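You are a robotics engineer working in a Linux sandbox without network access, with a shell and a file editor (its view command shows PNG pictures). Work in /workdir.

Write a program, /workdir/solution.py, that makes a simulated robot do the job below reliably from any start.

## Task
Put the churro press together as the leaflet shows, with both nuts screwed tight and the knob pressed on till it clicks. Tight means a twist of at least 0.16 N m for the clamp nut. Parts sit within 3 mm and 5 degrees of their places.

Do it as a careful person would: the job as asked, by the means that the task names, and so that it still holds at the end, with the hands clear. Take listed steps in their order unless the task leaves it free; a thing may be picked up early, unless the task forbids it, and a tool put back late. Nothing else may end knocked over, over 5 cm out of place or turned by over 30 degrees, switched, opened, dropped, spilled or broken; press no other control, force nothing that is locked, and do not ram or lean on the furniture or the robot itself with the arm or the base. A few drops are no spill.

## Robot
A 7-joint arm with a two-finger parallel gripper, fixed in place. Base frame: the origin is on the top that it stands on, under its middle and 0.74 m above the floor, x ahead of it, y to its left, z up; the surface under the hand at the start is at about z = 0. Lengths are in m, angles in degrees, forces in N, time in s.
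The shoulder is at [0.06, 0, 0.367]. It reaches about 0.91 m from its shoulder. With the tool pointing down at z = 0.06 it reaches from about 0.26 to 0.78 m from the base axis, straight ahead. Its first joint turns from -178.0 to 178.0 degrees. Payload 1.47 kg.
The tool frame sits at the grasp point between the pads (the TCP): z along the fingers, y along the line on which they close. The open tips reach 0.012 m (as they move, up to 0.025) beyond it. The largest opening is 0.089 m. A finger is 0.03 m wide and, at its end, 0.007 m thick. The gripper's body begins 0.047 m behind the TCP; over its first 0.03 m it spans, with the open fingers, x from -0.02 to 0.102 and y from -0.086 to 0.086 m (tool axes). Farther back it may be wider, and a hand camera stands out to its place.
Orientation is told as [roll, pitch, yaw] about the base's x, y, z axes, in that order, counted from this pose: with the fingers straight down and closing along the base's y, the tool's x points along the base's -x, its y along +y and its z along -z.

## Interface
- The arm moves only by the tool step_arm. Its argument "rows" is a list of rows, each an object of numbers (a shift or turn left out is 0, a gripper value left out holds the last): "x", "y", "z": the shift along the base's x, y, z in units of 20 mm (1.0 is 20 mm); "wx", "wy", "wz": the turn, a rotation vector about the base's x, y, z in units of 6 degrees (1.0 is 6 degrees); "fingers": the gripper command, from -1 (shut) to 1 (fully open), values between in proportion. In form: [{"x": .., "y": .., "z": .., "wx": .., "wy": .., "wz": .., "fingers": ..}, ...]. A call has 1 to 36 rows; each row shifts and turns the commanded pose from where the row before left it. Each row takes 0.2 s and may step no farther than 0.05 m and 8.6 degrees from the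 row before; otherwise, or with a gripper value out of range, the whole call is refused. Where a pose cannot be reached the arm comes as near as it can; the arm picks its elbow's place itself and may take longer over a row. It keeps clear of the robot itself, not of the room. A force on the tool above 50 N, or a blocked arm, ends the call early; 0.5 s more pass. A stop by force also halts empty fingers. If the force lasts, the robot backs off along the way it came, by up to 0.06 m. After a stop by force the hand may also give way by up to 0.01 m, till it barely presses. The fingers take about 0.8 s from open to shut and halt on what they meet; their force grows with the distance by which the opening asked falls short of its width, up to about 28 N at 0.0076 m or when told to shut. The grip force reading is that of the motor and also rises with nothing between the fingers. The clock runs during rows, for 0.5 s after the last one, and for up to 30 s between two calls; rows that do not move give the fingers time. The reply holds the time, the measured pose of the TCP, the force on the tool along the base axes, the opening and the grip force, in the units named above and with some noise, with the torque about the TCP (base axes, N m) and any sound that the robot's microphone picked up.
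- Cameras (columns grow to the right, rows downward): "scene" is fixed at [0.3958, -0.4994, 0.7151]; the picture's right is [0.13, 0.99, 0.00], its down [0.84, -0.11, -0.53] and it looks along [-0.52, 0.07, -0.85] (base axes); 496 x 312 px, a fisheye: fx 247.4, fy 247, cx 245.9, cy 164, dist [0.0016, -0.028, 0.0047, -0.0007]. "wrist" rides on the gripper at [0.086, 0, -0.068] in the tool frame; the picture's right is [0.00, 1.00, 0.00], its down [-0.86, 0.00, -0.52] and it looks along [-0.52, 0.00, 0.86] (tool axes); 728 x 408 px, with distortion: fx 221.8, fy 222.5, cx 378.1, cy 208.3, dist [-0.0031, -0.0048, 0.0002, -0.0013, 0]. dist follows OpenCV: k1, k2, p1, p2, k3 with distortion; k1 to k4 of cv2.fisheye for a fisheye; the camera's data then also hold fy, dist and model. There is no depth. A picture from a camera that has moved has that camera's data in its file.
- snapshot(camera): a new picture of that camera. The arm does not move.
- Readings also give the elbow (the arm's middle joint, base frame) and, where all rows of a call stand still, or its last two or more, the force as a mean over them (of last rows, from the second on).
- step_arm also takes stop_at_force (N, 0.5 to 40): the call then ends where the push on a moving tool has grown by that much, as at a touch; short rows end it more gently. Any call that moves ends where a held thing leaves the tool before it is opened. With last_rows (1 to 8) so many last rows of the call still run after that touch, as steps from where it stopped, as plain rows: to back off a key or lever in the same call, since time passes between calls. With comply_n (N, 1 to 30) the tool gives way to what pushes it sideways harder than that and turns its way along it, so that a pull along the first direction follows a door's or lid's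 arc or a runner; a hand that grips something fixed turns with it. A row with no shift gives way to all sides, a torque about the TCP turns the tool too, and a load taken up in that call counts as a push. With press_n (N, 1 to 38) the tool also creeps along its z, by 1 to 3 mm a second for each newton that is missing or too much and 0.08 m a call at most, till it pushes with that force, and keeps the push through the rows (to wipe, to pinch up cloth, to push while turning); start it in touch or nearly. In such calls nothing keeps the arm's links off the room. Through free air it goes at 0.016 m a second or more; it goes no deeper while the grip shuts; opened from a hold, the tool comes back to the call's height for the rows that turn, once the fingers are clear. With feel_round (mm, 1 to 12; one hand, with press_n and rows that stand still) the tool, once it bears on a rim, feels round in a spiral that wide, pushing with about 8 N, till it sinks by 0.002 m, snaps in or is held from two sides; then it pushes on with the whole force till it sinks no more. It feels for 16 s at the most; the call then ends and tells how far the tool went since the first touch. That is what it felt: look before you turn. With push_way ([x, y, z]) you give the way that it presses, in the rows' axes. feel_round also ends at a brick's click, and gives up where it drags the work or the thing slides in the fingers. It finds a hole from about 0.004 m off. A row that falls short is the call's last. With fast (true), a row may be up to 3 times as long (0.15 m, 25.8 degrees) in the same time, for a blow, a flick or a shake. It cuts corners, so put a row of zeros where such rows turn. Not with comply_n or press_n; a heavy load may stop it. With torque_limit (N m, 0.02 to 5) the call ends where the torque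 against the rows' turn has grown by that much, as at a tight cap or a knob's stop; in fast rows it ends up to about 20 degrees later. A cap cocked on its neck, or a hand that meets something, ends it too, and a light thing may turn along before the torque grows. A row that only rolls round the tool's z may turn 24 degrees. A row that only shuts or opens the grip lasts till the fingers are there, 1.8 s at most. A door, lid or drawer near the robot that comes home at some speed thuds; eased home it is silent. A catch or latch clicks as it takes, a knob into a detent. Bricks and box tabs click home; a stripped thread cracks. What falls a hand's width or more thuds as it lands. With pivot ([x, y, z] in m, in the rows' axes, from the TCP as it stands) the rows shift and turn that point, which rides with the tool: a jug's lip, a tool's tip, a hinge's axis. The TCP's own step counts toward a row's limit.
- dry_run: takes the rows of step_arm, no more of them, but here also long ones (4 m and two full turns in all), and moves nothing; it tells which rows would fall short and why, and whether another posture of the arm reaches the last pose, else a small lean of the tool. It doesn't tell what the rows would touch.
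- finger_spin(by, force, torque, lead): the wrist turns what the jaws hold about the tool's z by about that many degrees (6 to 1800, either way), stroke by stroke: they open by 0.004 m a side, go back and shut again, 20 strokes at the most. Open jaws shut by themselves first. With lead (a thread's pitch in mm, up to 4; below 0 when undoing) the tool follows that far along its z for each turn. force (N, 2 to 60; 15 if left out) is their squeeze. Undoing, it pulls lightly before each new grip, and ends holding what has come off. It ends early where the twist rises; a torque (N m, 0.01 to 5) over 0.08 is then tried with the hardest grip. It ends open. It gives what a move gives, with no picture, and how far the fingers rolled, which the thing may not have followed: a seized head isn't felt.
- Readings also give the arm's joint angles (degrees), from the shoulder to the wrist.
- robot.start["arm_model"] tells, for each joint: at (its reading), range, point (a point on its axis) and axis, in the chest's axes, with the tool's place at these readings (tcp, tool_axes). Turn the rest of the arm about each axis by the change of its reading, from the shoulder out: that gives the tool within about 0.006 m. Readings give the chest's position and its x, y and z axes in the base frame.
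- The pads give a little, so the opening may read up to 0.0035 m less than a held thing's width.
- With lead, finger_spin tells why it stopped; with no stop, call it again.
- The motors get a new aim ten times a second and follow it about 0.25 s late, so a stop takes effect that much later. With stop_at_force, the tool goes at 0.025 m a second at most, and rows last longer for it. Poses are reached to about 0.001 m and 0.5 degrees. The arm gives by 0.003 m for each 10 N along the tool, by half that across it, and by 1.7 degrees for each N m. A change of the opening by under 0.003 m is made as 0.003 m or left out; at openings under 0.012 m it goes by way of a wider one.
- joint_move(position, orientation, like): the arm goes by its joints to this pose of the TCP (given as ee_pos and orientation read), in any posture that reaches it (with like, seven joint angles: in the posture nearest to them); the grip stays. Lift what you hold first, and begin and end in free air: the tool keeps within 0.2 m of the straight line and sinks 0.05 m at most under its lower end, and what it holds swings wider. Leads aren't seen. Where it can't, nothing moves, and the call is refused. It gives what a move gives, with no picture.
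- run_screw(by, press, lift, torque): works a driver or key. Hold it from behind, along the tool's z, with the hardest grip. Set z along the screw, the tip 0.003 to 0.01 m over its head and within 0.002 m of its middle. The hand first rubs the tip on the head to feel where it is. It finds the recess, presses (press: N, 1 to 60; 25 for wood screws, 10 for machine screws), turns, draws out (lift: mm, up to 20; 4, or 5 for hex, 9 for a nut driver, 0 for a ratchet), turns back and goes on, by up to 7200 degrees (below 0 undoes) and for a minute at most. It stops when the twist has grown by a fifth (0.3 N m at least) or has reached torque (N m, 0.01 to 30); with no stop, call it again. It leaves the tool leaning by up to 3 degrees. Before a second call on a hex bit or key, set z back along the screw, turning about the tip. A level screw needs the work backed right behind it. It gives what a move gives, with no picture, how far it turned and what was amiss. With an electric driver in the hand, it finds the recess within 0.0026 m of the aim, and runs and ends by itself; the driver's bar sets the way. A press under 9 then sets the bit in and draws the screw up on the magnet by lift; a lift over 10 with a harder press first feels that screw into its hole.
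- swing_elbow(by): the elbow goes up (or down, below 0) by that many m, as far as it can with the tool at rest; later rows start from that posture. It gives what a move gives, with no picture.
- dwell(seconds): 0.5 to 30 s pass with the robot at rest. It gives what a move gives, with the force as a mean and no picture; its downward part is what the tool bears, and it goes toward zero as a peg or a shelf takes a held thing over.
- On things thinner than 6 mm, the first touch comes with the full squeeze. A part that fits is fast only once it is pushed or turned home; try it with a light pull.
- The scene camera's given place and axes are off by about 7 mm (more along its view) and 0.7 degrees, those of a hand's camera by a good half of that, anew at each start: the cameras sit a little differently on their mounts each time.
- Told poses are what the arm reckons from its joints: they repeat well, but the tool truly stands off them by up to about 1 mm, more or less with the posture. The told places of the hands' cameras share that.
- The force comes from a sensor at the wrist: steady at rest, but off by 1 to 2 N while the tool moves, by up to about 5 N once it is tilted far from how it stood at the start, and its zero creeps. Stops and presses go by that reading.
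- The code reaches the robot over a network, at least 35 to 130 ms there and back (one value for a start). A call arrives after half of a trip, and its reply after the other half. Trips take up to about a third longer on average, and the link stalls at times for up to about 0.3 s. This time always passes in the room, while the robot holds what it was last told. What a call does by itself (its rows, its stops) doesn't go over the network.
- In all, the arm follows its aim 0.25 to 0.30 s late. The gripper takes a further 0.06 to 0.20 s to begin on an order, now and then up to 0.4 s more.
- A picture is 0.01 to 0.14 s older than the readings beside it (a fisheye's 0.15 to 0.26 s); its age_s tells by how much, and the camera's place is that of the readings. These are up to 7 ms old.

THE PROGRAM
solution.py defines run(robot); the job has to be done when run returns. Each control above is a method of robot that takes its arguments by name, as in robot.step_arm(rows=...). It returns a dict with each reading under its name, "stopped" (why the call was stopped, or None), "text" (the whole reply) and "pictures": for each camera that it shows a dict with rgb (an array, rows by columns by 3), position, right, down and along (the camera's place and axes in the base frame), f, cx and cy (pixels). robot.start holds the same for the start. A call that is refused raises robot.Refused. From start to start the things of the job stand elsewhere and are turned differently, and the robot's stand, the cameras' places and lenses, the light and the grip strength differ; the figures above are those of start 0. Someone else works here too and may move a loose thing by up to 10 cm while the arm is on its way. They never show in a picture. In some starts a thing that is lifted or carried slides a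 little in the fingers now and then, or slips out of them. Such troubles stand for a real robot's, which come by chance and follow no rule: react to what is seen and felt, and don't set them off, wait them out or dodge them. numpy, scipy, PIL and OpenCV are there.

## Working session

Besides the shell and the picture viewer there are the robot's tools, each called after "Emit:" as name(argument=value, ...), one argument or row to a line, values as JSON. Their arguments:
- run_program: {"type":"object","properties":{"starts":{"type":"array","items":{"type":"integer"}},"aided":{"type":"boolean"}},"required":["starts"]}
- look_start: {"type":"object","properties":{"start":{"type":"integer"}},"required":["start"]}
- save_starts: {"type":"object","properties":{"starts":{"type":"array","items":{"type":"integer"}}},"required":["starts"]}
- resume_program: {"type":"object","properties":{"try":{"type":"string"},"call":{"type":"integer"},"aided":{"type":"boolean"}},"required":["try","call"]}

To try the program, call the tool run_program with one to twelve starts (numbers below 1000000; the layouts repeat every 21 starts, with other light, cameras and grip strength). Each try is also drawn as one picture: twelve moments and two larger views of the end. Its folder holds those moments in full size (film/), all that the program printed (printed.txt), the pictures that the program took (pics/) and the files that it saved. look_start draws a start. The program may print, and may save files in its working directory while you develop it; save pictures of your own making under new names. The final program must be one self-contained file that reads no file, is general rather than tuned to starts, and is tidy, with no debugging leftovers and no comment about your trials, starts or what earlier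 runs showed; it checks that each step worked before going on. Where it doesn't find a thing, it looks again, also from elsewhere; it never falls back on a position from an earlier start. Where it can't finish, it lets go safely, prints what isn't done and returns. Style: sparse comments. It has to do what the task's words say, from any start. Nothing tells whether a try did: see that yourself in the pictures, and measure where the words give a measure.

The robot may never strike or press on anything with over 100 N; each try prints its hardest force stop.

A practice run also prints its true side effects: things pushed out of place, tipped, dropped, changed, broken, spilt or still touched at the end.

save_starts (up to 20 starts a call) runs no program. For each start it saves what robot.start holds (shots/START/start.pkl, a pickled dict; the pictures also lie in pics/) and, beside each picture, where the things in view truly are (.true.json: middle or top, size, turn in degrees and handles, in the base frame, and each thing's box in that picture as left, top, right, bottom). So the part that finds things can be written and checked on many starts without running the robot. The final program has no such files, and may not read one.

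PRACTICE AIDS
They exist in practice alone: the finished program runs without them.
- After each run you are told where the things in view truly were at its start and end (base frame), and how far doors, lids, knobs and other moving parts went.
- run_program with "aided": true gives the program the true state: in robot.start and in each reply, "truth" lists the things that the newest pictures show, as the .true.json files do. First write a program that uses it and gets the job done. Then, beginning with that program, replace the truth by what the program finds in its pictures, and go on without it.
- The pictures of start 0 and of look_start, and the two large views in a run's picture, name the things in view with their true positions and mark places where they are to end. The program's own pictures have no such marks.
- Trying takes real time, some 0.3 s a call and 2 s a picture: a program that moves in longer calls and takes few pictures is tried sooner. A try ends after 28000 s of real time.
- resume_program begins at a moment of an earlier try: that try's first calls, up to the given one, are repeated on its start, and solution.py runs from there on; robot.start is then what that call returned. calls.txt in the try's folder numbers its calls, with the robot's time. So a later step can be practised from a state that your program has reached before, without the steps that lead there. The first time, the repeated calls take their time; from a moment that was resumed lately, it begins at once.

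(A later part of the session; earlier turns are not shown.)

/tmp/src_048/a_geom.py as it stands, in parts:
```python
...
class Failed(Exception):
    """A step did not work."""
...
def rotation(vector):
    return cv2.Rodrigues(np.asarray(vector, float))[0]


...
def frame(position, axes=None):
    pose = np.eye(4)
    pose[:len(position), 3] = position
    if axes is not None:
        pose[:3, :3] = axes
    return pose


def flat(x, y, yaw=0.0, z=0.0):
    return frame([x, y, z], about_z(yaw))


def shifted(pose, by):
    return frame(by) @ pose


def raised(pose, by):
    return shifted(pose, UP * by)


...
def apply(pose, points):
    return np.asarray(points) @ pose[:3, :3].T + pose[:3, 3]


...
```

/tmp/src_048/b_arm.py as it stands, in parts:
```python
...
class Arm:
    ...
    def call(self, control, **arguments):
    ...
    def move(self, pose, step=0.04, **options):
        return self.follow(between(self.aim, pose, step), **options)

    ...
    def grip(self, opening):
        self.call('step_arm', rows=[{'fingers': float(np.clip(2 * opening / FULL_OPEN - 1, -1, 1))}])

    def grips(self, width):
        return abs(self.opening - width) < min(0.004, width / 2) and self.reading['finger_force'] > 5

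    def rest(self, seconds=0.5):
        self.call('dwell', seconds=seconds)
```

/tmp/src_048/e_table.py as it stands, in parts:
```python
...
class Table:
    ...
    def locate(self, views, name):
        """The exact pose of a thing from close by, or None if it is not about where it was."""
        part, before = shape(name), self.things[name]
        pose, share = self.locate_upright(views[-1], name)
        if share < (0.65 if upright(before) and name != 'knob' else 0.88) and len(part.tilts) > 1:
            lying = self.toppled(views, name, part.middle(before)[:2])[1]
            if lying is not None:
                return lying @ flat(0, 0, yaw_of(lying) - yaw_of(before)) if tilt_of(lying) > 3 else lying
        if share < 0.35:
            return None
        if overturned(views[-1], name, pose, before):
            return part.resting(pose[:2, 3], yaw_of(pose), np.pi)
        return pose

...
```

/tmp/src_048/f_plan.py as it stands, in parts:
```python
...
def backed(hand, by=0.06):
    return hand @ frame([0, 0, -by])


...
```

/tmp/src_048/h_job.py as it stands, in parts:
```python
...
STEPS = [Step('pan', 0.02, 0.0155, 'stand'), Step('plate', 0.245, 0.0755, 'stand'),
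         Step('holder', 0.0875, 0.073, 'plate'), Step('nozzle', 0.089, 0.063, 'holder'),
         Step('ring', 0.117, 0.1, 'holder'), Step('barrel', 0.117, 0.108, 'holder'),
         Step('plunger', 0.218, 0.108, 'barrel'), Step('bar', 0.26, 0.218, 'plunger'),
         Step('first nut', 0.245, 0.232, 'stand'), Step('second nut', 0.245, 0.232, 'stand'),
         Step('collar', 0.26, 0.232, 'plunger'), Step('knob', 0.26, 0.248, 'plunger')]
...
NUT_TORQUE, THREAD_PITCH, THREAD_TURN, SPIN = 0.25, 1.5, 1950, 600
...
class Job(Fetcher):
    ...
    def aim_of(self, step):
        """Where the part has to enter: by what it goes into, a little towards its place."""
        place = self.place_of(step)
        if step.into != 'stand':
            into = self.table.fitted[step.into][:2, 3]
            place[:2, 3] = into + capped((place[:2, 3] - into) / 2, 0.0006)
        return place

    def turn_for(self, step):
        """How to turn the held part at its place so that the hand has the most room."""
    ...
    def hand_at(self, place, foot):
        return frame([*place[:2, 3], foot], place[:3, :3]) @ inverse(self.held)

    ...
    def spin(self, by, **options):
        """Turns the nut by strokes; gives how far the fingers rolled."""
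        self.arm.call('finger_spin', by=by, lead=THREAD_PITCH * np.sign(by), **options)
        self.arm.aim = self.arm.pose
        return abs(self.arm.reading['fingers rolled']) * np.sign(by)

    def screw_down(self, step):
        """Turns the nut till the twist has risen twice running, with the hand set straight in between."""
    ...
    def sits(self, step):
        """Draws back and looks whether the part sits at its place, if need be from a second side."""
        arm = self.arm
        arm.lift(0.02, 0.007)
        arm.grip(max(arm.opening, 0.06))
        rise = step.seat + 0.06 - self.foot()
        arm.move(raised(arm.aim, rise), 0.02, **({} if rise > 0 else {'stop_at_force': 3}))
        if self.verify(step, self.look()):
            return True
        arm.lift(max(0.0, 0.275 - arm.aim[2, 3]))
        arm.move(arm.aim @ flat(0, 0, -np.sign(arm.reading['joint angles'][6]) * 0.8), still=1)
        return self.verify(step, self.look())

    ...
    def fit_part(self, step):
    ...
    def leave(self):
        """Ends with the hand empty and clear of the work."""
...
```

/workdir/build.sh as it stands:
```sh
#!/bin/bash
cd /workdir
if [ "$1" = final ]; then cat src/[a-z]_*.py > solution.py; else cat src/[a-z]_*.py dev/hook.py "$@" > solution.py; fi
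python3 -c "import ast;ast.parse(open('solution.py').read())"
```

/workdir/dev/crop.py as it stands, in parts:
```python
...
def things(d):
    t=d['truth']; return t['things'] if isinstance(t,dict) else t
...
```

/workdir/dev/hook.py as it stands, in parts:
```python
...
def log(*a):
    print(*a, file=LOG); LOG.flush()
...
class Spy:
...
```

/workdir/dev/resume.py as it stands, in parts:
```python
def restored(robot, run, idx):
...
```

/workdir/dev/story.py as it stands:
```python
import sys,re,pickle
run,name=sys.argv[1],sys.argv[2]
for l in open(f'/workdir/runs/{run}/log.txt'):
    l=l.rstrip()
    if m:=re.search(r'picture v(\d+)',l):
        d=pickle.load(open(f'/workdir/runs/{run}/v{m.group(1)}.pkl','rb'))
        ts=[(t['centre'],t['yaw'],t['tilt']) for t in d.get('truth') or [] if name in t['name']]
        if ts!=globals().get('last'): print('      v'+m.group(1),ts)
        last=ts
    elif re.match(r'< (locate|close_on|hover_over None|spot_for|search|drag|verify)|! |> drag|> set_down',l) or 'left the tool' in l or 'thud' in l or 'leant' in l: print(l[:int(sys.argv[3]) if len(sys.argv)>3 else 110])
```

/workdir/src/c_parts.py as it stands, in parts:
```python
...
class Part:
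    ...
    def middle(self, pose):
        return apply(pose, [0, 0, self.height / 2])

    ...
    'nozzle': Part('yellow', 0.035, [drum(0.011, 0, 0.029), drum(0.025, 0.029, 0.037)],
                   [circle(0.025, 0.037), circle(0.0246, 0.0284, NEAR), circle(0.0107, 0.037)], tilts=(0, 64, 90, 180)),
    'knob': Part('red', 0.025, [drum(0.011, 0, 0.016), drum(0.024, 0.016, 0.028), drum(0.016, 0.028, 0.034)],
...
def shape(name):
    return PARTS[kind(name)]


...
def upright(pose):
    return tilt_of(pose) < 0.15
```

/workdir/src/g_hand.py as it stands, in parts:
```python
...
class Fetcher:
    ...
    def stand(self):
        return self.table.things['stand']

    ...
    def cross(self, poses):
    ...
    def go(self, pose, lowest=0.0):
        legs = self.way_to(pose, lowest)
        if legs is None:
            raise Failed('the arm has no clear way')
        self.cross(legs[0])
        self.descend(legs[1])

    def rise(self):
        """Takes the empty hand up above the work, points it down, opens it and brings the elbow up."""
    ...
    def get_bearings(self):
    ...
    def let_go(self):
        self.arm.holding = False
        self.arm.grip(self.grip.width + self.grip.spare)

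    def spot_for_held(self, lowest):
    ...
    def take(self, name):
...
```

View /tmp/h.png

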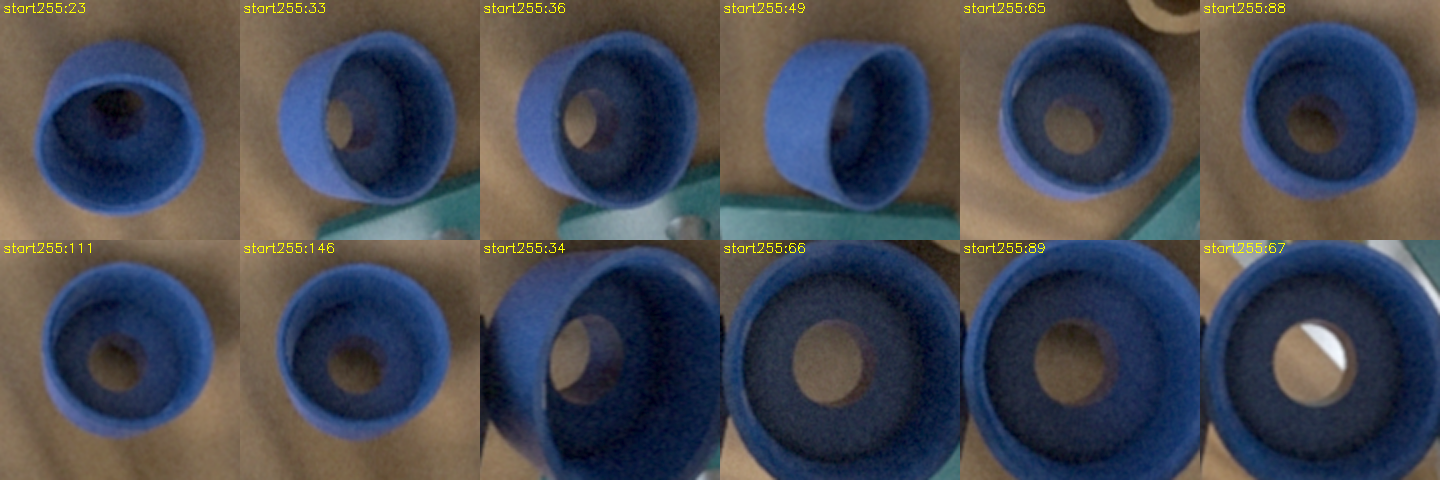

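```bash
cd /workdir && (for n in nozzle collar barrel; do python3 dev/loc.py '04[0-8]_*' $n > /tmp/loc_$n.txt; done & for n in plunger nut knob; do python3 dev/loc.py '04[0-8]_*' $n > /tmp/loc_$n.txt; done; wait); for n in nozzle collar barrel plunger nut knob; do echo == $n $(wc -l < /tmp/loc_$n.txt); grep -vE 'False -> tilt 0 true [012] ' /tmp/loc_$n.txt | cut -c1-120 | head -40; done
```

```text
== nozzle 69
041_start203 14 None share 0.00 study 0.00 [0.213, -0.126, 0.034] 0
041_start203 18 share 0.23 study 0.86 64 -> tilt 64 true 60 err [-0.1 -1.9  1.9] yaw -130 -29.0
041_start203 20 share 0.26 study 0.86 64 -> tilt 64 true 60 err [-1.4  1.1  1.9] yaw -115 -29.0
044_start237 39 share 0.24 study 0.86 64 -> tilt 64 true 59 err [0.  2.  1.9] yaw 140 -107.0
044_start237 41 share 0.20 study 0.90 64 -> tilt 64 true 59 err [0.  2.  1.9] yaw 140 -107.0
044_start237 54 share 0.27 study 0.81 64 -> tilt 64 true 59 err [0.  1.  1.9] yaw -70 -156.0
044_start237 56 share 0.32 study 0.88 64 -> tilt 64 true 59 err [ 0.  -1.   1.9] yaw -70 -156.0
044_start240 33 None share 0.00 study 0.38 [0.625, -0.094, 0.019] 180
044_start240 36 share 0.32 study 0.93 180 -> tilt 180 true 180 err [ 0.2 -0.6 -0.5] yaw -0 -30.0
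044_start240 38 share 0.00 study 0.81 180 -> tilt 180 true 180 err [ 0.2 -0.6 -0.5] yaw -0 -30.0
044_start240 41 share 0.40 study 0.86 64 -> tilt 64 true 60 err [0.9 1.3 1.9] yaw 10 -86.0
044_start240 43 share 0.31 study 0.87 64 -> tilt 64 true 60 err [ 2.9 -0.7  1.9] yaw 15 -86.0
044_start245 33 share 0.45 study 0.88 180 -> tilt 180 true 180 err [ 0.9  1.2 -0.5] yaw -0 161.0
044_start245 35 share 0.00 study 0.80 180 -> tilt 180 true 180 err [ 0.9 -0.8 -0.5] yaw -0 161.0
044_start245 38 share 0.36 study 0.87 64 -> tilt 64 true 59 err [-3.1 -2.1  1.9] yaw -80 -6.0
044_start245 40 share 0.38 study 0.86 64 -> tilt 64 true 59 err [ 0.9 -2.1  1.9] yaw -95 -6.0
== collar 58
041_start203 65 None share 0.00 study 0.11 [0.188, -0.184, 0.014] 64
041_start203 70 share 0.39 study 0.63 90 -> tilt 90 true 51 err [-3.7 -1.8 -0.1] yaw 15 -33.0
047_start237 2 share 0.28 study 0.88 90 -> tilt 90 true 90 err [-0.3  1.3  0.9] yaw 15 -70.0
047_start237 4 None share 0.00 study 0.82 [0.483, 0.204, 0.006] 180
047_start237 7 share 0.98 study 0.87 False -> tilt 0 true 180 err [-0.9 -0.1  0. ] yaw -0 -25.0
== barrel 58
044_start240 66 share 0.00 study 0.90 90 -> tilt 90 true 90 err [-1.   1.  -0.5] yaw -95 174.0
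046_start242 1 share 0.00 study 0.89 90 -> tilt 90 true 90 err [5.  0.  0.5] yaw -95 -7.0
046_start242 3 share 0.00 study 0.89 90 -> tilt 90 true 90 err [0.7 1.  0.5] yaw 55 -34.0
046_start242 5 share 0.00 study 0.91 90 -> tilt 90 true 90 err [1.7 0.  0.5] yaw 55 -34.0
046_start242 9 share 0.92 study 0.24 False -> tilt 0 true 180 err [1.4 0.2 0. ] yaw 0 -169.0
== plunger 66
044_start239 72 share 0.00 study 0.86 97 -> tilt 97 true 97 err [-1.  1. -0.] yaw -80 -175.0
044_start239 75 share 0.00 study 0.77 97 -> tilt 97 true 97 err [-0.6  0.3 -0. ] yaw -80 -171.0
044_start239 77 share 0.00 study 0.83 97 -> tilt 97 true 97 err [ 0.4  1.3 -0. ] yaw -80 -171.0
== nut 133
044_start240 106 share 0.75 study 0.86 False -> tilt 0 true 180 err [ 0.2  0.2 -0.5] yaw -0 7.0
044_start240 109 share 0.57 study 0.82 False -> tilt 180 true 180 err [ 0.8 -0.5 -0.5] yaw -6 -14.0
045_start240 8 share 0.73 study 0.88 False -> tilt 0 true 180 err [ 0.2  0.2 -0.5] yaw -0 7.0
045_start240 16 share 0.50 study 0.62 90 -> tilt 90 true 90 err [-1.7 -1.4  0.4] yaw 60 -55.0
045_start240 26 share 0.37 study 0.83 90 -> tilt 90 true 90 err [-0.5 -0.5  0.4] yaw -135 -41.0
045_start240 28 share 0.48 study 0.80 90 -> tilt 90 true 90 err [-0.5 -0.5  0.4] yaw -135 -41.0
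048_start249 73 None share 0.00 study 0.43 [0.276, 0.427, 0.008] 0
== knob 59
040_start121 103 share 0.25 study 0.91 58 -> tilt 58 true 58 err [-0.  -3.   0.8] yaw -5 61.0
040_start121 105 share 0.56 study 0.93 58 -> tilt 58 true 58 err [1.  0.  0.8] yaw -20 61.0
042_start222 124 share 0.37 study 0.93 180 -> tilt 180 true 180 err [0. 1. 0.] yaw -0 39.0
042_start222 126 share 0.60 study 0.88 180 -> tilt 180 true 180 err [-1.  2.  0.] yaw -0 39.0
042_start222 129 share 0.63 study 0.89 100 -> tilt 100 true 100 err [0.6 1.7 1.5] yaw -20 71.0
```

```bash
cd /workdir && grep -h 'no room for the strokes' runs/*/log.txt | cut -c1-300; python3 - <<'E'
def sub(p,a,b):
    s=open(p).read(); assert s.count(a)==1,(p,a); open(p,'w').write(s.replace(a,b))
sub('src/e_table.py',"if share < (0.65 if upright(before) and name != 'knob' else 0.88) and len(part.tilts) > 1:","if share < 0.88 and len(part.tilts) > 1:")
sub('src/c_parts.py',"tilts=(0, 64, 90, 180)","tilts=(0, 60, 90, 180)")
sub('src/h_job.py','''        self.arm.call('finger_spin', by=by, lead=THREAD_PITCH * np.sign(by), **options)
        self.arm.aim = self.arm.pose
        return abs(self.arm.reading['fingers rolled']) * np.sign(by)
''','''        arm = self.arm
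        arm.call('finger_spin', by=by, lead=THREAD_PITCH * np.sign(by), **options)
        arm.aim = arm.pose
        if arm.opening < self.grip.width - 0.004:
            arm.brushed, arm.holding = True, arm.grips(shape(self.name).height)  # it may have tipped over in the fingers
            if not arm.holding:
                self.let_go()
            raise Failed(f'the {self.name} came off its post')
        return abs(arm.reading['fingers rolled']) * np.sign(by)
''')
E
awk 'length>124' src/*.py | cut -c1-60; python3 dev/loc.py '044_start2[34][705]' nozzle | grep -v 'tilt 0 '
```

```text
   #388 finge 600 15 0.25 1.5 t 869.4 [0.2423, -0.0401, 0.2687] [0.1, 0.1, -155.6] F [3.2, -4.0, -0.1] M [-0.09, 0.0, 0.03] op 0.0319 28.3 J [-87, -105, 47, 164, 52, 116, -98] ['fingers rolled: 41.0', 'strokes: 2', 'stopped: the arm has no room for the strokes']
044_start237 39 share 0.24 study 0.87 60 -> tilt 60 true 59 err [0.  2.  2.7] yaw 140 -107.0
044_start237 41 share 0.20 study 0.89 60 -> tilt 60 true 59 err [-2.   2.   2.7] yaw 135 -107.0
044_start237 54 share 0.27 study 0.82 60 -> tilt 60 true 59 err [0.  1.  2.7] yaw -70 -156.0
044_start237 56 share 0.32 study 0.86 60 -> tilt 60 true 59 err [ 0.  -3.   2.7] yaw -65 -156.0
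044_start240 33 None share 0.00 study 0.38 [0.625, -0.094, 0.019] 180
044_start240 36 share 0.32 study 0.93 180 -> tilt 180 true 180 err [ 0.2 -0.6 -0.5] yaw -0 -30.0
044_start240 38 share 0.00 study 0.81 180 -> tilt 180 true 180 err [ 0.2 -0.6 -0.5] yaw -0 -30.0
044_start240 41 share 0.40 study 0.87 60 -> tilt 60 true 60 err [0.9 1.3 2.7] yaw 10 -86.0
044_start240 43 share 0.31 study 0.86 60 -> tilt 60 true 60 err [ 2.9 -0.7  2.7] yaw 15 -86.0
044_start245 33 share 0.45 study 0.88 180 -> tilt 180 true 180 err [ 0.9  1.2 -0.5] yaw -0 161.0
044_start245 35 share 0.00 study 0.80 180 -> tilt 180 true 180 err [ 0.9 -0.8 -0.5] yaw -0 161.0
044_start245 38 share 0.36 study 0.87 60 -> tilt 60 true 59 err [-7.1 -6.1  2.7] yaw -60 -6.0
044_start245 40 share 0.38 study 0.84 60 -> tilt 60 true 59 err [ 2.9 -4.1  2.7] yaw -105 -6.0
```

```bash
cd /workdir && sed -i 's/tilts=(0, 60, 90, 180)/tilts=(0, 64, 90, 180)/' src/c_parts.py && grep -n 'picture v03[12]' runs/048_start255/log.txt; cat > dev/t_h255.py <<'E'
@guarded
def run(robot):
    j = restored(robot, '048_start255', 31); arm = j.arm
    j.fit_part(STEPS[2]); print('holder ok'); j.leave()
E
./build.sh dev/resume.py dev/t_h255.py; sed -n 190,240p runs/048_start255/log.txt | cut -c1-150
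```

```text
227:   #142 picture v031
237:   #150 picture v032
> mend holder
   #111 dwell 1 t 206.2 [0.5869, 0.1645, 0.2601] [0.1, 0.0, -162.3] F [-0.9, 0.3, 0.0] M [-0.03, -0.13, 0.0] op 0.0464 0.1 J [16, 19, 1, 104, -1, 57, 
< mend False
> take holder
> hover_over holder ()
> search holder
   #112 step_ 5 t 207.8 [0.5868, 0.1641, 0.3099] [0.1, 0.0, -162.3] F [-0.7, 0.0, -0.2] M [0.02, -0.1, -0.01] op 0.0467 0.1 J [16, 16, 1, 99, 0, 65, 0
   #113 step_ 5 t 209.4 [0.5871, 0.1642, 0.4202] [0.1, 0.0, -162.3] F [-0.6, -0.1, -0.1] M [0.02, -0.09, -0.01] op 0.0467 0.1 J [16, 15, 2, 83, 0, 82,
   #114 step_ 1 t 210.8 [0.5871, 0.1642, 0.42] [0.1, 0.0, -162.3] F [-0.7, 0.0, 0.0] M [0.0, -0.1, -0.01] op 0.089 0.1 J [16, 15, 2, 83, 0, 82, 0] 
> survey 14
   #115 step_ 10 t 213.3 [0.334, 0.24, 0.4191] [0.2, -0.1, -125.1] F [0.0, 0.8, 0.1] M [-0.11, 0.02, 0.01] op 0.089 0.0 J [28, -23, 11, 124, 4, 79, -1
   #116 joint t 214.3 [0.3338, 0.2402, 0.4204] [0.0, -0.1, -125.2] F [-0.5, 0.0, -0.3] M [0.02, -0.08, -0.01] op 0.089 0.1 J [39, -22, 2, 124, 1, 79, 
   #117 step_ 6 t 216.3 [0.1773, 0.3248, 0.4203] [0.0, -0.2, -80.9] F [0.0, 0.4, -0.1] M [-0.04, -0.01, -0.01] op 0.089 0.0 J [55, -27, 12, 126, 5, 80
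   #118 joint t 217.3 [0.1779, 0.3246, 0.42] [-0.1, -0.2, -81.0] F [-0.5, 0.2, -0.1] M [-0.02, -0.07, 0.0] op 0.089 0.0 J [68, -26, 2, 126, 1, 80, -30
   #119 step_ 5 t 218.9 [0.0364, 0.3294, 0.4201] [0.2, 0.1, -44.0] F [-0.4, 0.6, -0.3] M [-0.08, -0.05, 0.01] op 0.089 0.1 J [82, -30, 9, 129, 4, 80, 
   #120 step_ 2 t 219.9 [0.0368, 0.3295, 0.42] [0.1, 0.1, -44.1] F [-0.5, 0.3, 0.3] M [-0.04, -0.07, 0.0] op 0.089 0.0 J [82, -30, 9, 129, 5, 80, -46]
   #121 picture v025
   #122 step_ 7 t 222.0 [0.1527, 0.3683, 0.4203] [23.4, 23.9, -57.1] F [-0.2, 1.6, 0.2] M [-0.19, -0.03, -0.05] op 0.089 0.1 J [73, -45, 3, 152, 4, 40
   #123 step_ 2 t 222.9 [0.1523, 0.3682, 0.4201] [23.5, 23.9, -57.0] F [-0.3, 1.7, 0.2] M [-0.21, -0.03, -0.06] op 0.089 0.1 J [73, -45, 3, 152, 4, 40
   #124 picture v026
   #125 step_ 6 t 225.0 [0.3448, 0.2522, 0.4204] [23.4, 23.7, -91.2] F [0.4, 1.9, -0.3] M [-0.21, 0.02, -0.09] op 0.089 0.0 J [48, -45, -6, 151, -8, 4
   #126 step_ 3 t 226.2 [0.3679, 0.2233, 0.4198] [23.4, 24.0, -97.1] F [0.7, 1.7, -0.2] M [-0.19, 0.07, -0.07] op 0.089 0.1 J [44, -45, -7, 152, -9, 4
   #127 picture v027
   #128 step_ 8 t 228.4 [0.3803, 0.0793, 0.4207] [-0.1, 0.2, -123.9] F [-0.3, 0.7, -0.4] M [-0.1, -0.04, 0.0] op 0.089 0.0 J [34, -30, -15, 129, -8, 8
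   #129 joint t 229.6 [0.3803, 0.0796, 0.4197] [-0.1, 0.0, -123.8] F [-0.7, 0.1, 0.0] M [0.0, -0.1, 0.0] op 0.089 0.1 J [14, -29, 0, 129, 0, 80, -42] 
   #130 step_ 2 t 230.6 [0.3804, 0.0797, 0.4202] [0.0, 0.1, -123.8] F [-0.3, 0.3, -0.1] M [-0.04, -0.05, 0.0] op 0.089 0.0 J [14, -29, 0, 129, 0, 80, 
   #131 picture v028
   #132 step_ 8 t 232.9 [0.4365, -0.0527, 0.4198] [23.4, 23.8, -141.1] F [0.8, 1.4, -0.6] M [-0.17, 0.04, -0.12] op 0.089 0.1 J [0, -45, -7, 152, -9, 
   #133 step_ 2 t 233.8 [0.4365, -0.0523, 0.4197] [23.5, 23.8, -141.0] F [0.9, 1.4, -0.4] M [-0.17, 0.07, -0.12] op 0.089 0.1 J [0, -45, -7, 152, -9, 
   #134 picture v029
   #135 step_ 6 t 235.7 [0.3404, -0.2557, 0.4207] [23.6, 24.0, -175.1] F [0.8, 0.5, -0.6] M [-0.09, 0.06, -0.07] op 0.089 0.0 J [-25, -46, -15, 151, -
   #136 joint t 236.9 [0.3408, -0.2555, 0.4203] [23.7, 23.9, -175.1] F [0.2, 0.4, -0.5] M [-0.08, -0.01, -0.04] op 0.089 0.0 J [-41, -45, -1, 152, -2,
   #137 step_ 3 t 238.1 [0.3139, -0.2825, 0.4201] [23.4, 24.0, 179.0] F [0.7, 0.2, -0.2] M [-0.04, 0.06, -0.06] op 0.089 0.1 J [-45, -45, -3, 152, -3,
   #138 picture v030
   #139 step_ 7 t 240.1 [0.1935, -0.3009, 0.4199] [0.1, 0.2, 155.9] F [-0.2, 0.4, 0.1] M [-0.05, -0.03, -0.01] op 0.089 0.0 J [-53, -30, -10, 129, -5,
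   #140 joint t 241.1 [0.1942, -0.3011, 0.4195] [0.1, 0.1, 156.0] F [-0.5, 0.4, -0.1] M [-0.06, -0.08, 0.0] op 0.089 0.0 J [-64, -29, -1, 129, -1, 80,
   #141 step_ 2 t 242.1 [0.1942, -0.3012, 0.4198] [0.1, 0.1, 156.0] F [-0.6, 0.5, -0.3] M [-0.07, -0.09, 0.0] op 0.089 0.1 J [-64, -29, -1, 129, -1, 8
   #142 picture v031
< survey (v25 v26 v27 v28 v29 v30 v31)
< search True
   #143 dry every row is in reach
   #144 step_ 7 t 246.1 [0.3806, -0.2542, 0.3736] [0.0, 0.0, 169.5] F [-0.6, 0.2, -0.4] M [-0.02, -0.1, 0.0] op 0.089 0.0 J [-52, -13, 12, 123, 3, 70,
   #145 joint t 247.2 [0.3803, -0.2546, 0.3737] [0.0, 0.1, 169.5] F [-0.7, 0.1, -0.1] M [-0.01, -0.12, 0.0] op 0.089 0.1 J [-38, -13, -1, 123, 0, 70, 
   #146 step_ 7 t 249.2 [0.5394, -0.0931, 0.3266] [0.0, -0.1, -177.3] F [0.1, 0.4, 0.1] M [-0.06, -0.03, 0.0] op 0.089 0.0 J [-23, 4, 13, 112, -1, 64,
   #147 joint t 250.2 [0.5391, -0.0934, 0.3265] [0.0, 0.1, -177.1] F [-0.4, 0.2, 0.0] M [-0.03, -0.07, 0.0] op 0.089 0.0 J [-23, 4, 13, 113, -1, 64, -
   #148 step_ 8 t 252.6 [0.6038, 0.1603, 0.2799] [0.2, 0.0, -163.6] F [-0.5, 0.1, 0.0] M [-0.01, -0.08, 0.0] op 0.089 0.1 J [-2, 22, 22, 98, -10, 62, 
   #149 joint t 253.8 [0.6044, 0.1595, 0.2804] [0.0, 0.0, -163.7] F [-0.6, 0.6, -0.3] M [-0.08, -0.1, -0.01] op 0.089 0.1 J [16, 21, 0, 98, 0, 62, 0] 
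   #150 picture v032
   #151 step_ 1 t 255.2 [0.6042, 0.1597, 0.2803] [0.1, 0.0, -163.6] F [-0.7, 0.5, -0.3] M [-0.07, -0.11, 0.0] op 0.0707 0.2 J [16, 21, 1, 98, 0, 62, 0
   #152 step_ 6 6 t 263.0 [0.604, 0.1599, 0.106] [0.0, 0.0, -163.6] F [-0.4, 0.1, -0.2] M [-0.02, -0.06, 0.01] op 0.0707 0.1 J [16, 36, 1, 105, -1, 39
   #153 picture v033
```

```bash
cd /workdir && cat > dev/t_both.py <<'E'
def tip_over(j, name, deg):
    j.take(name); arm = j.arm
    hand, (across, down) = j.spot_for_held(0)
    j.cross(across)
    arm.move(raised(hand, 0.06), 0.02)
    sign = -1
    axes = rotation(arm.aim[:3, 1] * np.radians(deg) * sign) @ arm.aim[:3, :3]
    t = frame(arm.aim[:3, 3], axes)
    if apply(t, [0.08, 0, -0.06])[2] < apply(arm.aim, [0.08, 0, -0.06])[2]:
        t = frame(arm.aim[:3, 3], rotation(-arm.aim[:3, 1] * np.radians(deg) * sign) @ arm.aim[:3, :3])
    arm.move(t, 0.02)
    arm.move(raised(t, -0.07), 0.003, stop_at_force=2)
    j.table.things[name] = flat(*shape(name).middle(arm.pose @ j.held)[:2])
    j.let_go(); arm.rest(); arm.move(backed(arm.aim), 0.015); j.rise()
def run(robot):
  try:
    j = Job(Spy(robot)); j.get_bearings()
    for i, step in enumerate(STEPS):
        if step.name == 'holder': tip_over(j, 'holder', 42)
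        if step.name == 'first nut':
            old = j.put_in
            def bad(step):
                j.put_in = old
                place = j.aim_of(step) @ flat(0, 0, j.turn_for(step))
                j.go(j.hand_at(place, step.entry + 0.025))
                j.arm.move(j.hand_at(shifted(place, j.stand[:3, 1] * 0.005), step.entry + 0.003), 0.004)
                j.screw_down(step)
            j.put_in = bad
        j.fit_part(step)
    print('done'); j.leave()
  except Exception:
    log(traceback.format_exc()); print(traceback.format_exc().split('\n')[-2])
E
./build.sh dev/t_both.py
```

```text
(no output)
```

Emit:
run_program(
  starts=[259,260,261,262],
  aided=true,
)

```text
start 259: the program ran to its end; ended at 1574 s after 939 calls; force stops 0; side effects: churro nut is still touched; picture: runs/050_start259/film.png
truly, at the start (base frame, m): press stand middle [0.256, 0.1, 0.122], turned 165.0 degrees; drip pan middle [0.219, 0.405, 0.009], turned 129.0 degrees; bridge plate middle [0.063, 0.292, 0.006], turned -72.0 degrees; nozzle holder middle [0.278, 0.521, 0.022], turned -165.0 degrees; star nozzle middle [0.216, 0.281, 0.019], turned -106.0 degrees; seal ring middle [0.357, 0.372, 0.004], turned -164.0 degrees; dough barrel middle [0.444, -0.206, 0.055], turned -102.0 degrees; dough plunger middle [0.354, -0.149, 0.076], turned -14.0 degrees; guide bar middle [0.064, -0.323, 0.007], turned -159.0 degrees; stop collar middle [0.344, -0.062, 0.006], turned -27.0 degrees; clamp nut middle [0.073, 0.511, 0.008], turned -152.0 degrees; palm knob middle [0.321, -0.268, 0.017], turned 124.0 degrees; churro press leaflet middle [0.543, 0.313, 0.133], turned -89.0 degrees; nozzle rest middle [0.355, 0.29, 0.016], turned 90.0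 degrees
truly, at the end (base frame, m): press stand middle [0.256, 0.1, 0.122], turned 165.0 degrees; drip pan middle [0.256, 0.099, 0.026], turned -15.0 degrees; bridge plate middle [0.256, 0.099, 0.081], turned 165.0 degrees; nozzle holder middle [0.255, 0.1, 0.095], turned 39.0 degrees; dough barrel middle [0.256, 0.1, 0.163], turned -48.0 degrees; dough plunger middle [0.256, 0.099, 0.184], turned 42.0 degrees; guide bar middle [0.256, 0.1, 0.225], turned -14.0 degrees; stop collar middle [0.344, -0.062, 0.006], turned -27.0 degrees; clamp nut middle [0.073, 0.511, 0.008], turned -152.0 degrees; clamp nut middle [0.494, -0.037, 0.185], turned -76.0 degrees; palm knob middle [0.321, -0.268, 0.017], turned 124.0 degrees; churro press leaflet middle [0.543, 0.313, 0.133], turned -89.0 degrees; nozzle rest middle [0.355, 0.29, 0.016], turned 90.0 degrees
Setback with the first nut: the first nut came off its post.
Setback with the first nut: the first nut could not be taken.
Setback with the first nut: the first nut could not be taken.
Setback with the first nut: the first nut could not be taken.
Setback with the first nut: the arm did not get where it should.
Setback with the first nut: there is no room to put the first nut down.
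Setback with the first nut: there is no room to put the first nut down.
<run_path>.Failed: there is no room to put the first nut down

start 260: the program ran to its end; ended at 1038 s after 633 calls; force stops 0; side effects: none; picture: runs/050_start260/film.png
truly, at the start (base frame, m): press stand middle [0.284, -0.351, 0.122], turned -85.0 degrees; drip pan middle [0.285, -0.087, 0.009], turned 98.0 degrees; bridge plate middle [0.123, -0.221, 0.006], turned -89.0 degrees; nozzle holder middle [0.406, 0.045, 0.022], turned 144.0 degrees; star nozzle middle [0.411, -0.26, 0.019], turned -69.0 degrees; seal ring middle [0.425, -0.087, 0.004], turned 131.0 degrees; dough barrel middle [0.43, -0.493, 0.055], turned -163.0 degrees; dough plunger middle [0.422, -0.719, 0.076], turned -128.0 degrees; guide bar middle [0.078, -0.524, 0.007], turned 14.0 degrees; stop collar middle [0.239, -0.614, 0.006], turned -107.0 degrees; clamp nut middle [0.184, -0.011, 0.008], turned -91.0 degrees; clamp nut middle [0.24, -0.528, 0.008], turned -41.0 degrees; palm knob middle [0.326, -0.522, 0.017], turned 167.0 degrees
truly, at the end (base frame, m): press stand middle [0.284, -0.351, 0.122], turned -85.0 degrees; drip pan middle [0.284, -0.352, 0.024], turned 95.0 degrees; bridge plate middle [0.284, -0.351, 0.081], turned -85.0 degrees; nozzle holder middle [0.285, -0.351, 0.095], turned -42.0 degrees; dough barrel middle [0.284, -0.351, 0.163], turned -160.0 degrees; dough plunger middle [0.284, -0.351, 0.184], turned -124.0 degrees; guide bar middle [0.285, -0.351, 0.225], turned 95.0 degrees; stop collar middle [0.239, -0.614, 0.006], turned -107.0 degrees; clamp nut middle [0.184, -0.011, 0.008], turned -91.0 degrees; clamp nut middle [0.043, -0.288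, 0.015], turned 172.0 degrees; palm knob middle [0.326, -0.522, 0.017], turned 167.0 degrees; nozzle rest middle [0.405, -0.16, 0.016], turned 90.0 degrees; churro press leaflet middle [0.592, -0.16, 0.133], turned -90.0 degrees
Setback with the barrel: the part slipped out of the fingers.
Setback with the first nut: the first nut came off its post.
Setback with the first nut: there is no room to take the first nut.
Setback with the first nut: there is no room to take the first nut.
Setback with the first nut: there is no room to take the first nut.
Setback with the first nut: there is no room to take the first nut.
Setback with the first nut: there is no room to take the first nut.
Setback with the first nut: there is no room to take the first nut.
<run_path>.Failed: there is no room to take the first nut

start 261: the program ran to its end; ended at 1457 s after 682 calls; force stops 0; side effects: none; picture: runs/050_start261/film.png
truly, at the start (base frame, m): press stand middle [0.51, -0.132, 0.122], turned -48.0 degrees; drip pan middle [0.362, -0.018, 0.009], turned -35.0 degrees; bridge plate middle [0.24, -0.079, 0.006], turned -66.0 degrees; nozzle holder middle [0.191, 0.185, 0.022], turned 144.0 degrees; star nozzle middle [0.594, -0.03, 0.019], turned 74.0 degrees; seal ring middle [0.393, 0.117, 0.004], turned -43.0 degrees; dough barrel middle [0.454, -0.336, 0.055], turned -157.0 degrees; dough plunger middle [0.839, -0.271, 0.076], turned -11.0 degrees; guide bar middle [0.639, -0.461, 0.007], turned -116.0 degrees; stop collar middle [0.633, -0.279, 0.006], turned 22.0 degrees; clamp nut middle [0.415, 0.224, 0.008], turned 118.0 degrees; clamp nut middle [0.762, -0.329, 0.008], turned -53.0 degrees; palm knob middle [0.716, -0.092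, 0.017], turned -111.0 degrees
truly, at the end (base frame, m): press stand middle [0.51, -0.132, 0.122], turned -48.0 degrees; drip pan middle [0.511, -0.133, 0.024], turned 132.0 degrees; bridge plate middle [0.511, -0.131, 0.081], turned -48.0 degrees; nozzle holder middle [0.511, -0.131, 0.095], turned -6.0 degrees; dough barrel middle [0.512, -0.131, 0.163], turned -140.0 degrees; guide bar middle [0.511, -0.131, 0.225], turned 132.0 degrees; stop collar middle [0.512, -0.131, 0.238], turned 103.0 degrees; clamp nut middle [0.562, -0.19, 0.24], turned 174.0 degrees; clamp nut middle [0.458, -0.074, 0.24], turned 125.0 degrees; palm knob middle [0.512, -0.131, 0.265], turned -119.0 degrees
Setback with the bar: the part slipped out of the fingers.
Setback with the first nut: the first nut came off its post.
done

start 262: the program ran to its end; ended at 1269 s after 555 calls; force stops 0; side effects: none; picture: runs/050_start262/film.png
truly, at the start (base frame, m): press stand middle [0.291, -0.044, 0.122], turned -84.0 degrees; drip pan middle [0.396, 0.307, 0.009], turned -168.0 degrees; bridge plate middle [0.176, 0.216, 0.006], turned -77.0 degrees; nozzle holder middle [0.462, 0.411, 0.022], turned -164.0 degrees; star nozzle middle [0.43, 0.014, 0.019], turned -77.0 degrees; seal ring middle [0.341, 0.203, 0.004], turned 173.0 degrees; dough barrel middle [0.442, -0.122, 0.055], turned -171.0 degrees; dough plunger middle [0.212, -0.212, 0.076], turned 113.0 degrees; guide bar middle [0.236, -0.447, 0.007], turned -105.0 degrees; stop collar middle [0.503, -0.152, 0.006], turned -94.0 degrees; clamp nut middle [0.264, 0.205, 0.008], turned -18.0 degrees; clamp nut middle [0.278, -0.217, 0.008], turned 119.0 degrees; palm knob middle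 [0.357, -0.251, 0.017], turned -136.0 degrees; churro press leaflet middle [0.598, 0.148, 0.133], turned -90.0 degrees; nozzle rest middle [0.405, 0.14, 0.016], turned 90.0 degrees
truly, at the end (base frame, m): press stand middle [0.291, -0.044, 0.122], turned -84.0 degrees; drip pan middle [0.292, -0.044, 0.024], turned 96.0 degrees; bridge plate middle [0.291, -0.044, 0.081], turned -84.0 degrees; nozzle holder middle [0.292, -0.043, 0.095], turned -159.0 degrees; dough barrel middle [0.292, -0.043, 0.163], turned -170.0 degrees; guide bar middle [0.291, -0.044, 0.225], turned -84.0 degrees; stop collar middle [0.292, -0.044, 0.238], turned -86.0 degrees; clamp nut middle [0.283, 0.034, 0.24], turned 15.0 degrees; clamp nut middle [0.299, -0.121, 0.24], turned -120.0 degrees; palm knob middle [0.292, -0.044, 0.265], turned -105.0 degrees; churro press leaflet middle [0.598, 0.148, 0.133], turned -90.0 degrees
Setback with the first nut: the first nut came off its post.
done
```

```bash
cd /workdir && for s in 259 260 261 262; do echo == $s; awk '/> take holder/{on=1} /> fit_part nozzle/{on=0} on' runs/050_start$s/log.txt | grep -E '^< (locate|close_on|verify|spot)|^! ' | cut -c1-100; done; echo; python3 dev/story.py 050_start259 nut 130 | awk '/came off/{on=1} on' | cut -c1-170 | head -130
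```

```text
== 259
< locate <278.0 521.8 0.0 h-0.0 t0.0>
< close_on True <0.3 0.2 46.8 h-112.9 t179.8>
< spot_for_held (<304.8 525.6 46.8 h-115.0 t179.8> ((<278.0 521.8 91.1 h-112.7 t180.0> <278.0 521.8 
< locate <317.4 551.9 13.0 h-110.0 t48.0>
< locate <319.7 550.3 13.0 h-115.0 t48.0>
< close_on True <16.6 -0.1 37.3 h0.1 t141.9>
< spot_for_held (<312.2 518.5 39.6 h134.8 t141.9> ((<310.7 530.9 91.4 h-115.0 t170.0> <310.7 530.9 1
< locate <306.4 524.6 0.0 h134.5 t0.0>
< close_on True <1.0 0.1 46.1 h110.4 t179.6>
< verify True
== 260
< locate <407.3 45.7 0.0 h-0.0 t0.0>
< close_on True <-0.6 0.7 45.1 h-156.3 t179.9>
< spot_for_held (<395.1 59.9 45.1 h-153.7 t179.9> ((<407.3 45.7 91.1 h-156.2 t180.0> <407.3 45.7 100
< locate <421.5 74.5 13.0 h-155.0 t48.0>
< locate <420.5 73.5 13.0 h-155.0 t48.0>
< close_on True <15.0 -0.1 36.6 h-0.2 t142.0>
< spot_for_held (<105.5 -634.8 38.1 h-15.2 t142.0> ((<401.1 64.5 91.4 h-155.0 t170.0> <401.1 64.5 12
< locate <115.4 -637.8 0.0 h-15.1 t0.0>
< close_on True <0.5 0.7 45.3 h109.8 t179.9>
< verify True
== 261
< locate <190.5 184.8 0.0 h-0.0 t0.0>
< close_on True <-0.1 0.6 44.5 h-173.0 t179.4>
< spot_for_held (<239.6 215.2 44.5 h-177.7 t179.4> ((<190.5 184.8 91.1 h-172.9 t180.0> <190.5 184.8 
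< locate <275.0 221.3 13.0 h105.0 t48.0>
< locate <276.0 220.3 13.0 h105.0 t48.0>
< close_on True <-22.6 -0.0 32.6 h179.9 t131.8>
< spot_for_held (<353.0 418.4 38.6 h-125.0 t131.8> ((<270.1 242.5 90.8 h-75.0 t180.0> <270.1 242.5 1
< locate <359.8 426.2 0.0 h55.3 t0.0>
< close_on True <0.2 0.7 46.0 h-150.5 t179.8>
< verify True
== 262
< locate <463.3 410.4 0.0 h-0.0 t0.0>
< close_on True <-0.3 0.1 45.9 h-103.9 t179.7>
< spot_for_held (<413.3 421.4 45.9 h-99.8 t179.7> ((<463.3 410.4 91.1 h-104.3 t180.0> <463.3 410.4 1
< locate <418.8 450.5 13.0 h-105.0 t48.0>
< locate <416.4 451.8 13.0 h-100.0 t48.0>
< close_on True <15.1 -0.0 36.7 h-0.0 t142.0>
< spot_for_held (<403.5 425.0 38.2 h-20.0 t142.0> ((<412.7 430.7 91.4 h-100.0 t170.0> <412.7 430.7 1
< locate <414.2 421.3 0.0 h-19.8 t0.0>
< close_on True <-1.0 0.3 45.7 h-110.2 t179.7>
< verify True

! screw_down Failed the first nut came off its post
> set_down
< spot_for_held (<428.2 -32.5 28.4 h-76.2 t179.8> ((<329.0 72.2 330.0 h-36.2 t179.6> <369.1 83.0 330.0 h-36.2 t179.6> <381.5 6
      v084 [([0.073, 0.511, 0.008], -152.0, 0), ([0.422, -0.031, 0.015], 103.0, 90)]
      v086 [([0.073, 0.511, 0.008], -152.0, 0)]
      v087 [([0.073, 0.511, 0.008], -152.0, 0), ([0.422, -0.031, 0.015], 103.0, 90)]
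< locate <414.3 -38.2 15.4 h35.0 t90.0>
< hover_over None
< locate <413.2 -30.0 15.4 h-15.0 t90.0>
< hover_over None
< locate <412.3 -38.2 15.4 h35.0 t90.0>
< hover_over None
< locate <411.1 -30.6 15.4 h-10.0 t90.0>
< hover_over None
< locate <415.2 -41.2 15.4 h45.0 t90.0>
< hover_over None
< locate <411.1 -30.6 15.4 h-10.0 t90.0>
< hover_over None
< locate <415.2 -41.2 15.4 h45.0 t90.0>
< hover_over None
< locate <411.1 -30.6 15.4 h-10.0 t90.0>
< hover_over None
< locate <412.7 -38.7 15.4 h40.0 t90.0>
< hover_over None
< locate <411.1 -30.6 15.4 h-10.0 t90.0>
< hover_over None
< locate <415.2 -41.2 15.4 h45.0 t90.0>
< hover_over None
< locate <411.1 -30.6 15.4 h-10.0 t90.0>
< hover_over None
! take Failed the first nut could not be taken
      v113 [([0.073, 0.511, 0.008], -152.0, 0)]
      v114 [([0.073, 0.511, 0.008], -152.0, 0), ([0.422, -0.031, 0.015], 103.0, 90)]
< locate <412.7 -38.7 15.4 h40.0 t90.0>
< hover_over None
< locate <413.2 -30.0 15.4 h-15.0 t90.0>
< hover_over None
< locate <412.3 -38.2 15.4 h35.0 t90.0>
< hover_over None
< locate <413.4 -27.3 15.4 h-20.0 t90.0>
< hover_over None
< locate <412.3 -38.2 15.4 h35.0 t90.0>
< hover_over None
< locate <411.2 -30.0 15.4 h-15.0 t90.0>
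< hover_over None
< locate <412.3 -38.2 15.4 h35.0 t90.0>
< hover_over None
< locate <411.2 -30.0 15.4 h-15.0 t90.0>
< hover_over None
< locate <412.3 -38.2 15.4 h35.0 t90.0>
< hover_over None
< locate <413.2 -30.0 15.4 h-15.0 t90.0>
< hover_over None
< locate <412.3 -38.2 15.4 h35.0 t90.0>
< hover_over None
< locate <411.2 -30.0 15.4 h-15.0 t90.0>
< hover_over None
! take Failed the first nut could not be taken
      v140 [([0.073, 0.511, 0.008], -152.0, 0)]
      v141 [([0.073, 0.511, 0.008], -152.0, 0), ([0.422, -0.031, 0.015], 103.0, 90)]
< locate <412.7 -38.7 15.4 h40.0 t90.0>
< hover_over None
< locate <411.1 -30.6 15.4 h-10.0 t90.0>
< hover_over None
< locate <415.2 -41.2 15.4 h45.0 t90.0>
< hover_over None
< locate <411.1 -30.6 15.4 h-10.0 t90.0>
< hover_over None
< locate <412.7 -38.7 15.4 h40.0 t90.0>
< hover_over None
< locate <411.1 -30.6 15.4 h-10.0 t90.0>
< hover_over None
< locate <415.2 -41.2 15.4 h45.0 t90.0>
< hover_over None
< locate <411.1 -30.6 15.4 h-10.0 t90.0>
< hover_over None
< locate <412.7 -38.7 15.4 h40.0 t90.0>
< hover_over None
< locate <411.1 -30.6 15.4 h-10.0 t90.0>
< hover_over None
< locate <412.7 -38.7 15.4 h40.0 t90.0>
< hover_over None
< locate <411.1 -30.6 15.4 h-10.0 t90.0>
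< hover_over None
! take Failed the first nut could not be taken
      v167 [([0.073, 0.511, 0.008], -152.0, 0)]
      v168 [([0.073, 0.511, 0.008], -152.0, 0), ([0.422, -0.031, 0.015], 103.0, 90)]
< locate <412.7 -38.7 15.4 h40.0 t90.0>
< hover_over None
< locate <411.1 -30.6 15.4 h-10.0 t90.0>
< hover_over None
< locate <412.7 -38.7 15.4 h40.0 t90.0>
< hover_over None
< locate <411.1 -30.6 15.4 h-10.0 t90.0>
< hover_over None
< locate <412.7 -38.7 15.4 h40.0 t90.0>
< hover_over None
< locate <411.2 -30.0 15.4 h-15.0 t90.0>
< hover_over None
< locate <412.3 -38.2 15.4 h35.0 t90.0>
< hover_over None
< locate <413.2 -30.0 15.4 h-15.0 t90.0>
< hover_over None
< locate <426.2 -27.1 15.4 h-140.0 t90.0>
< hover_over None
< locate <430.0 -31.9 15.4 h180.0 t90.0>
< hover_over None
< locate <431.7 -30.0 15.4 h-165.0 t90.0>
      v190 [([0.073, 0.511, 0.008], -152.0, 0), ([0.423, -0.033, 0.015], 105.0, 90)]
< close_on True <2.7 0.0 22.5 h-0.1 t120.1>
> set_down
< spot_for_held (<512.5 -52.4 29.2 h65.0 t146.0> ((<419.4 -33.3 78.0 h-165.0 t150.0> <419.4 -33.3 108.0 h-165.0 t150.0> <419.4
! set_down Failed the arm did not get where it should
! take Failed the arm did not get where it should
> set_down
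! spot_for_held Failed there is no room to put the first nut down
! set_down Failed there is no room to put the first nut down
! put_away Failed there is no room to put the first nut down
! mend Failed there is no room to put the first nut down
> set_down
! spot_for_held Failed there is no room to put the first nut down
! set_down Failed there is no room to put the first nut down
! put_away Failed there is no room to put the first nut down
! mend Failed there is no room to put the first nut down
! fit_part Failed there is no room to put the first nut down
```

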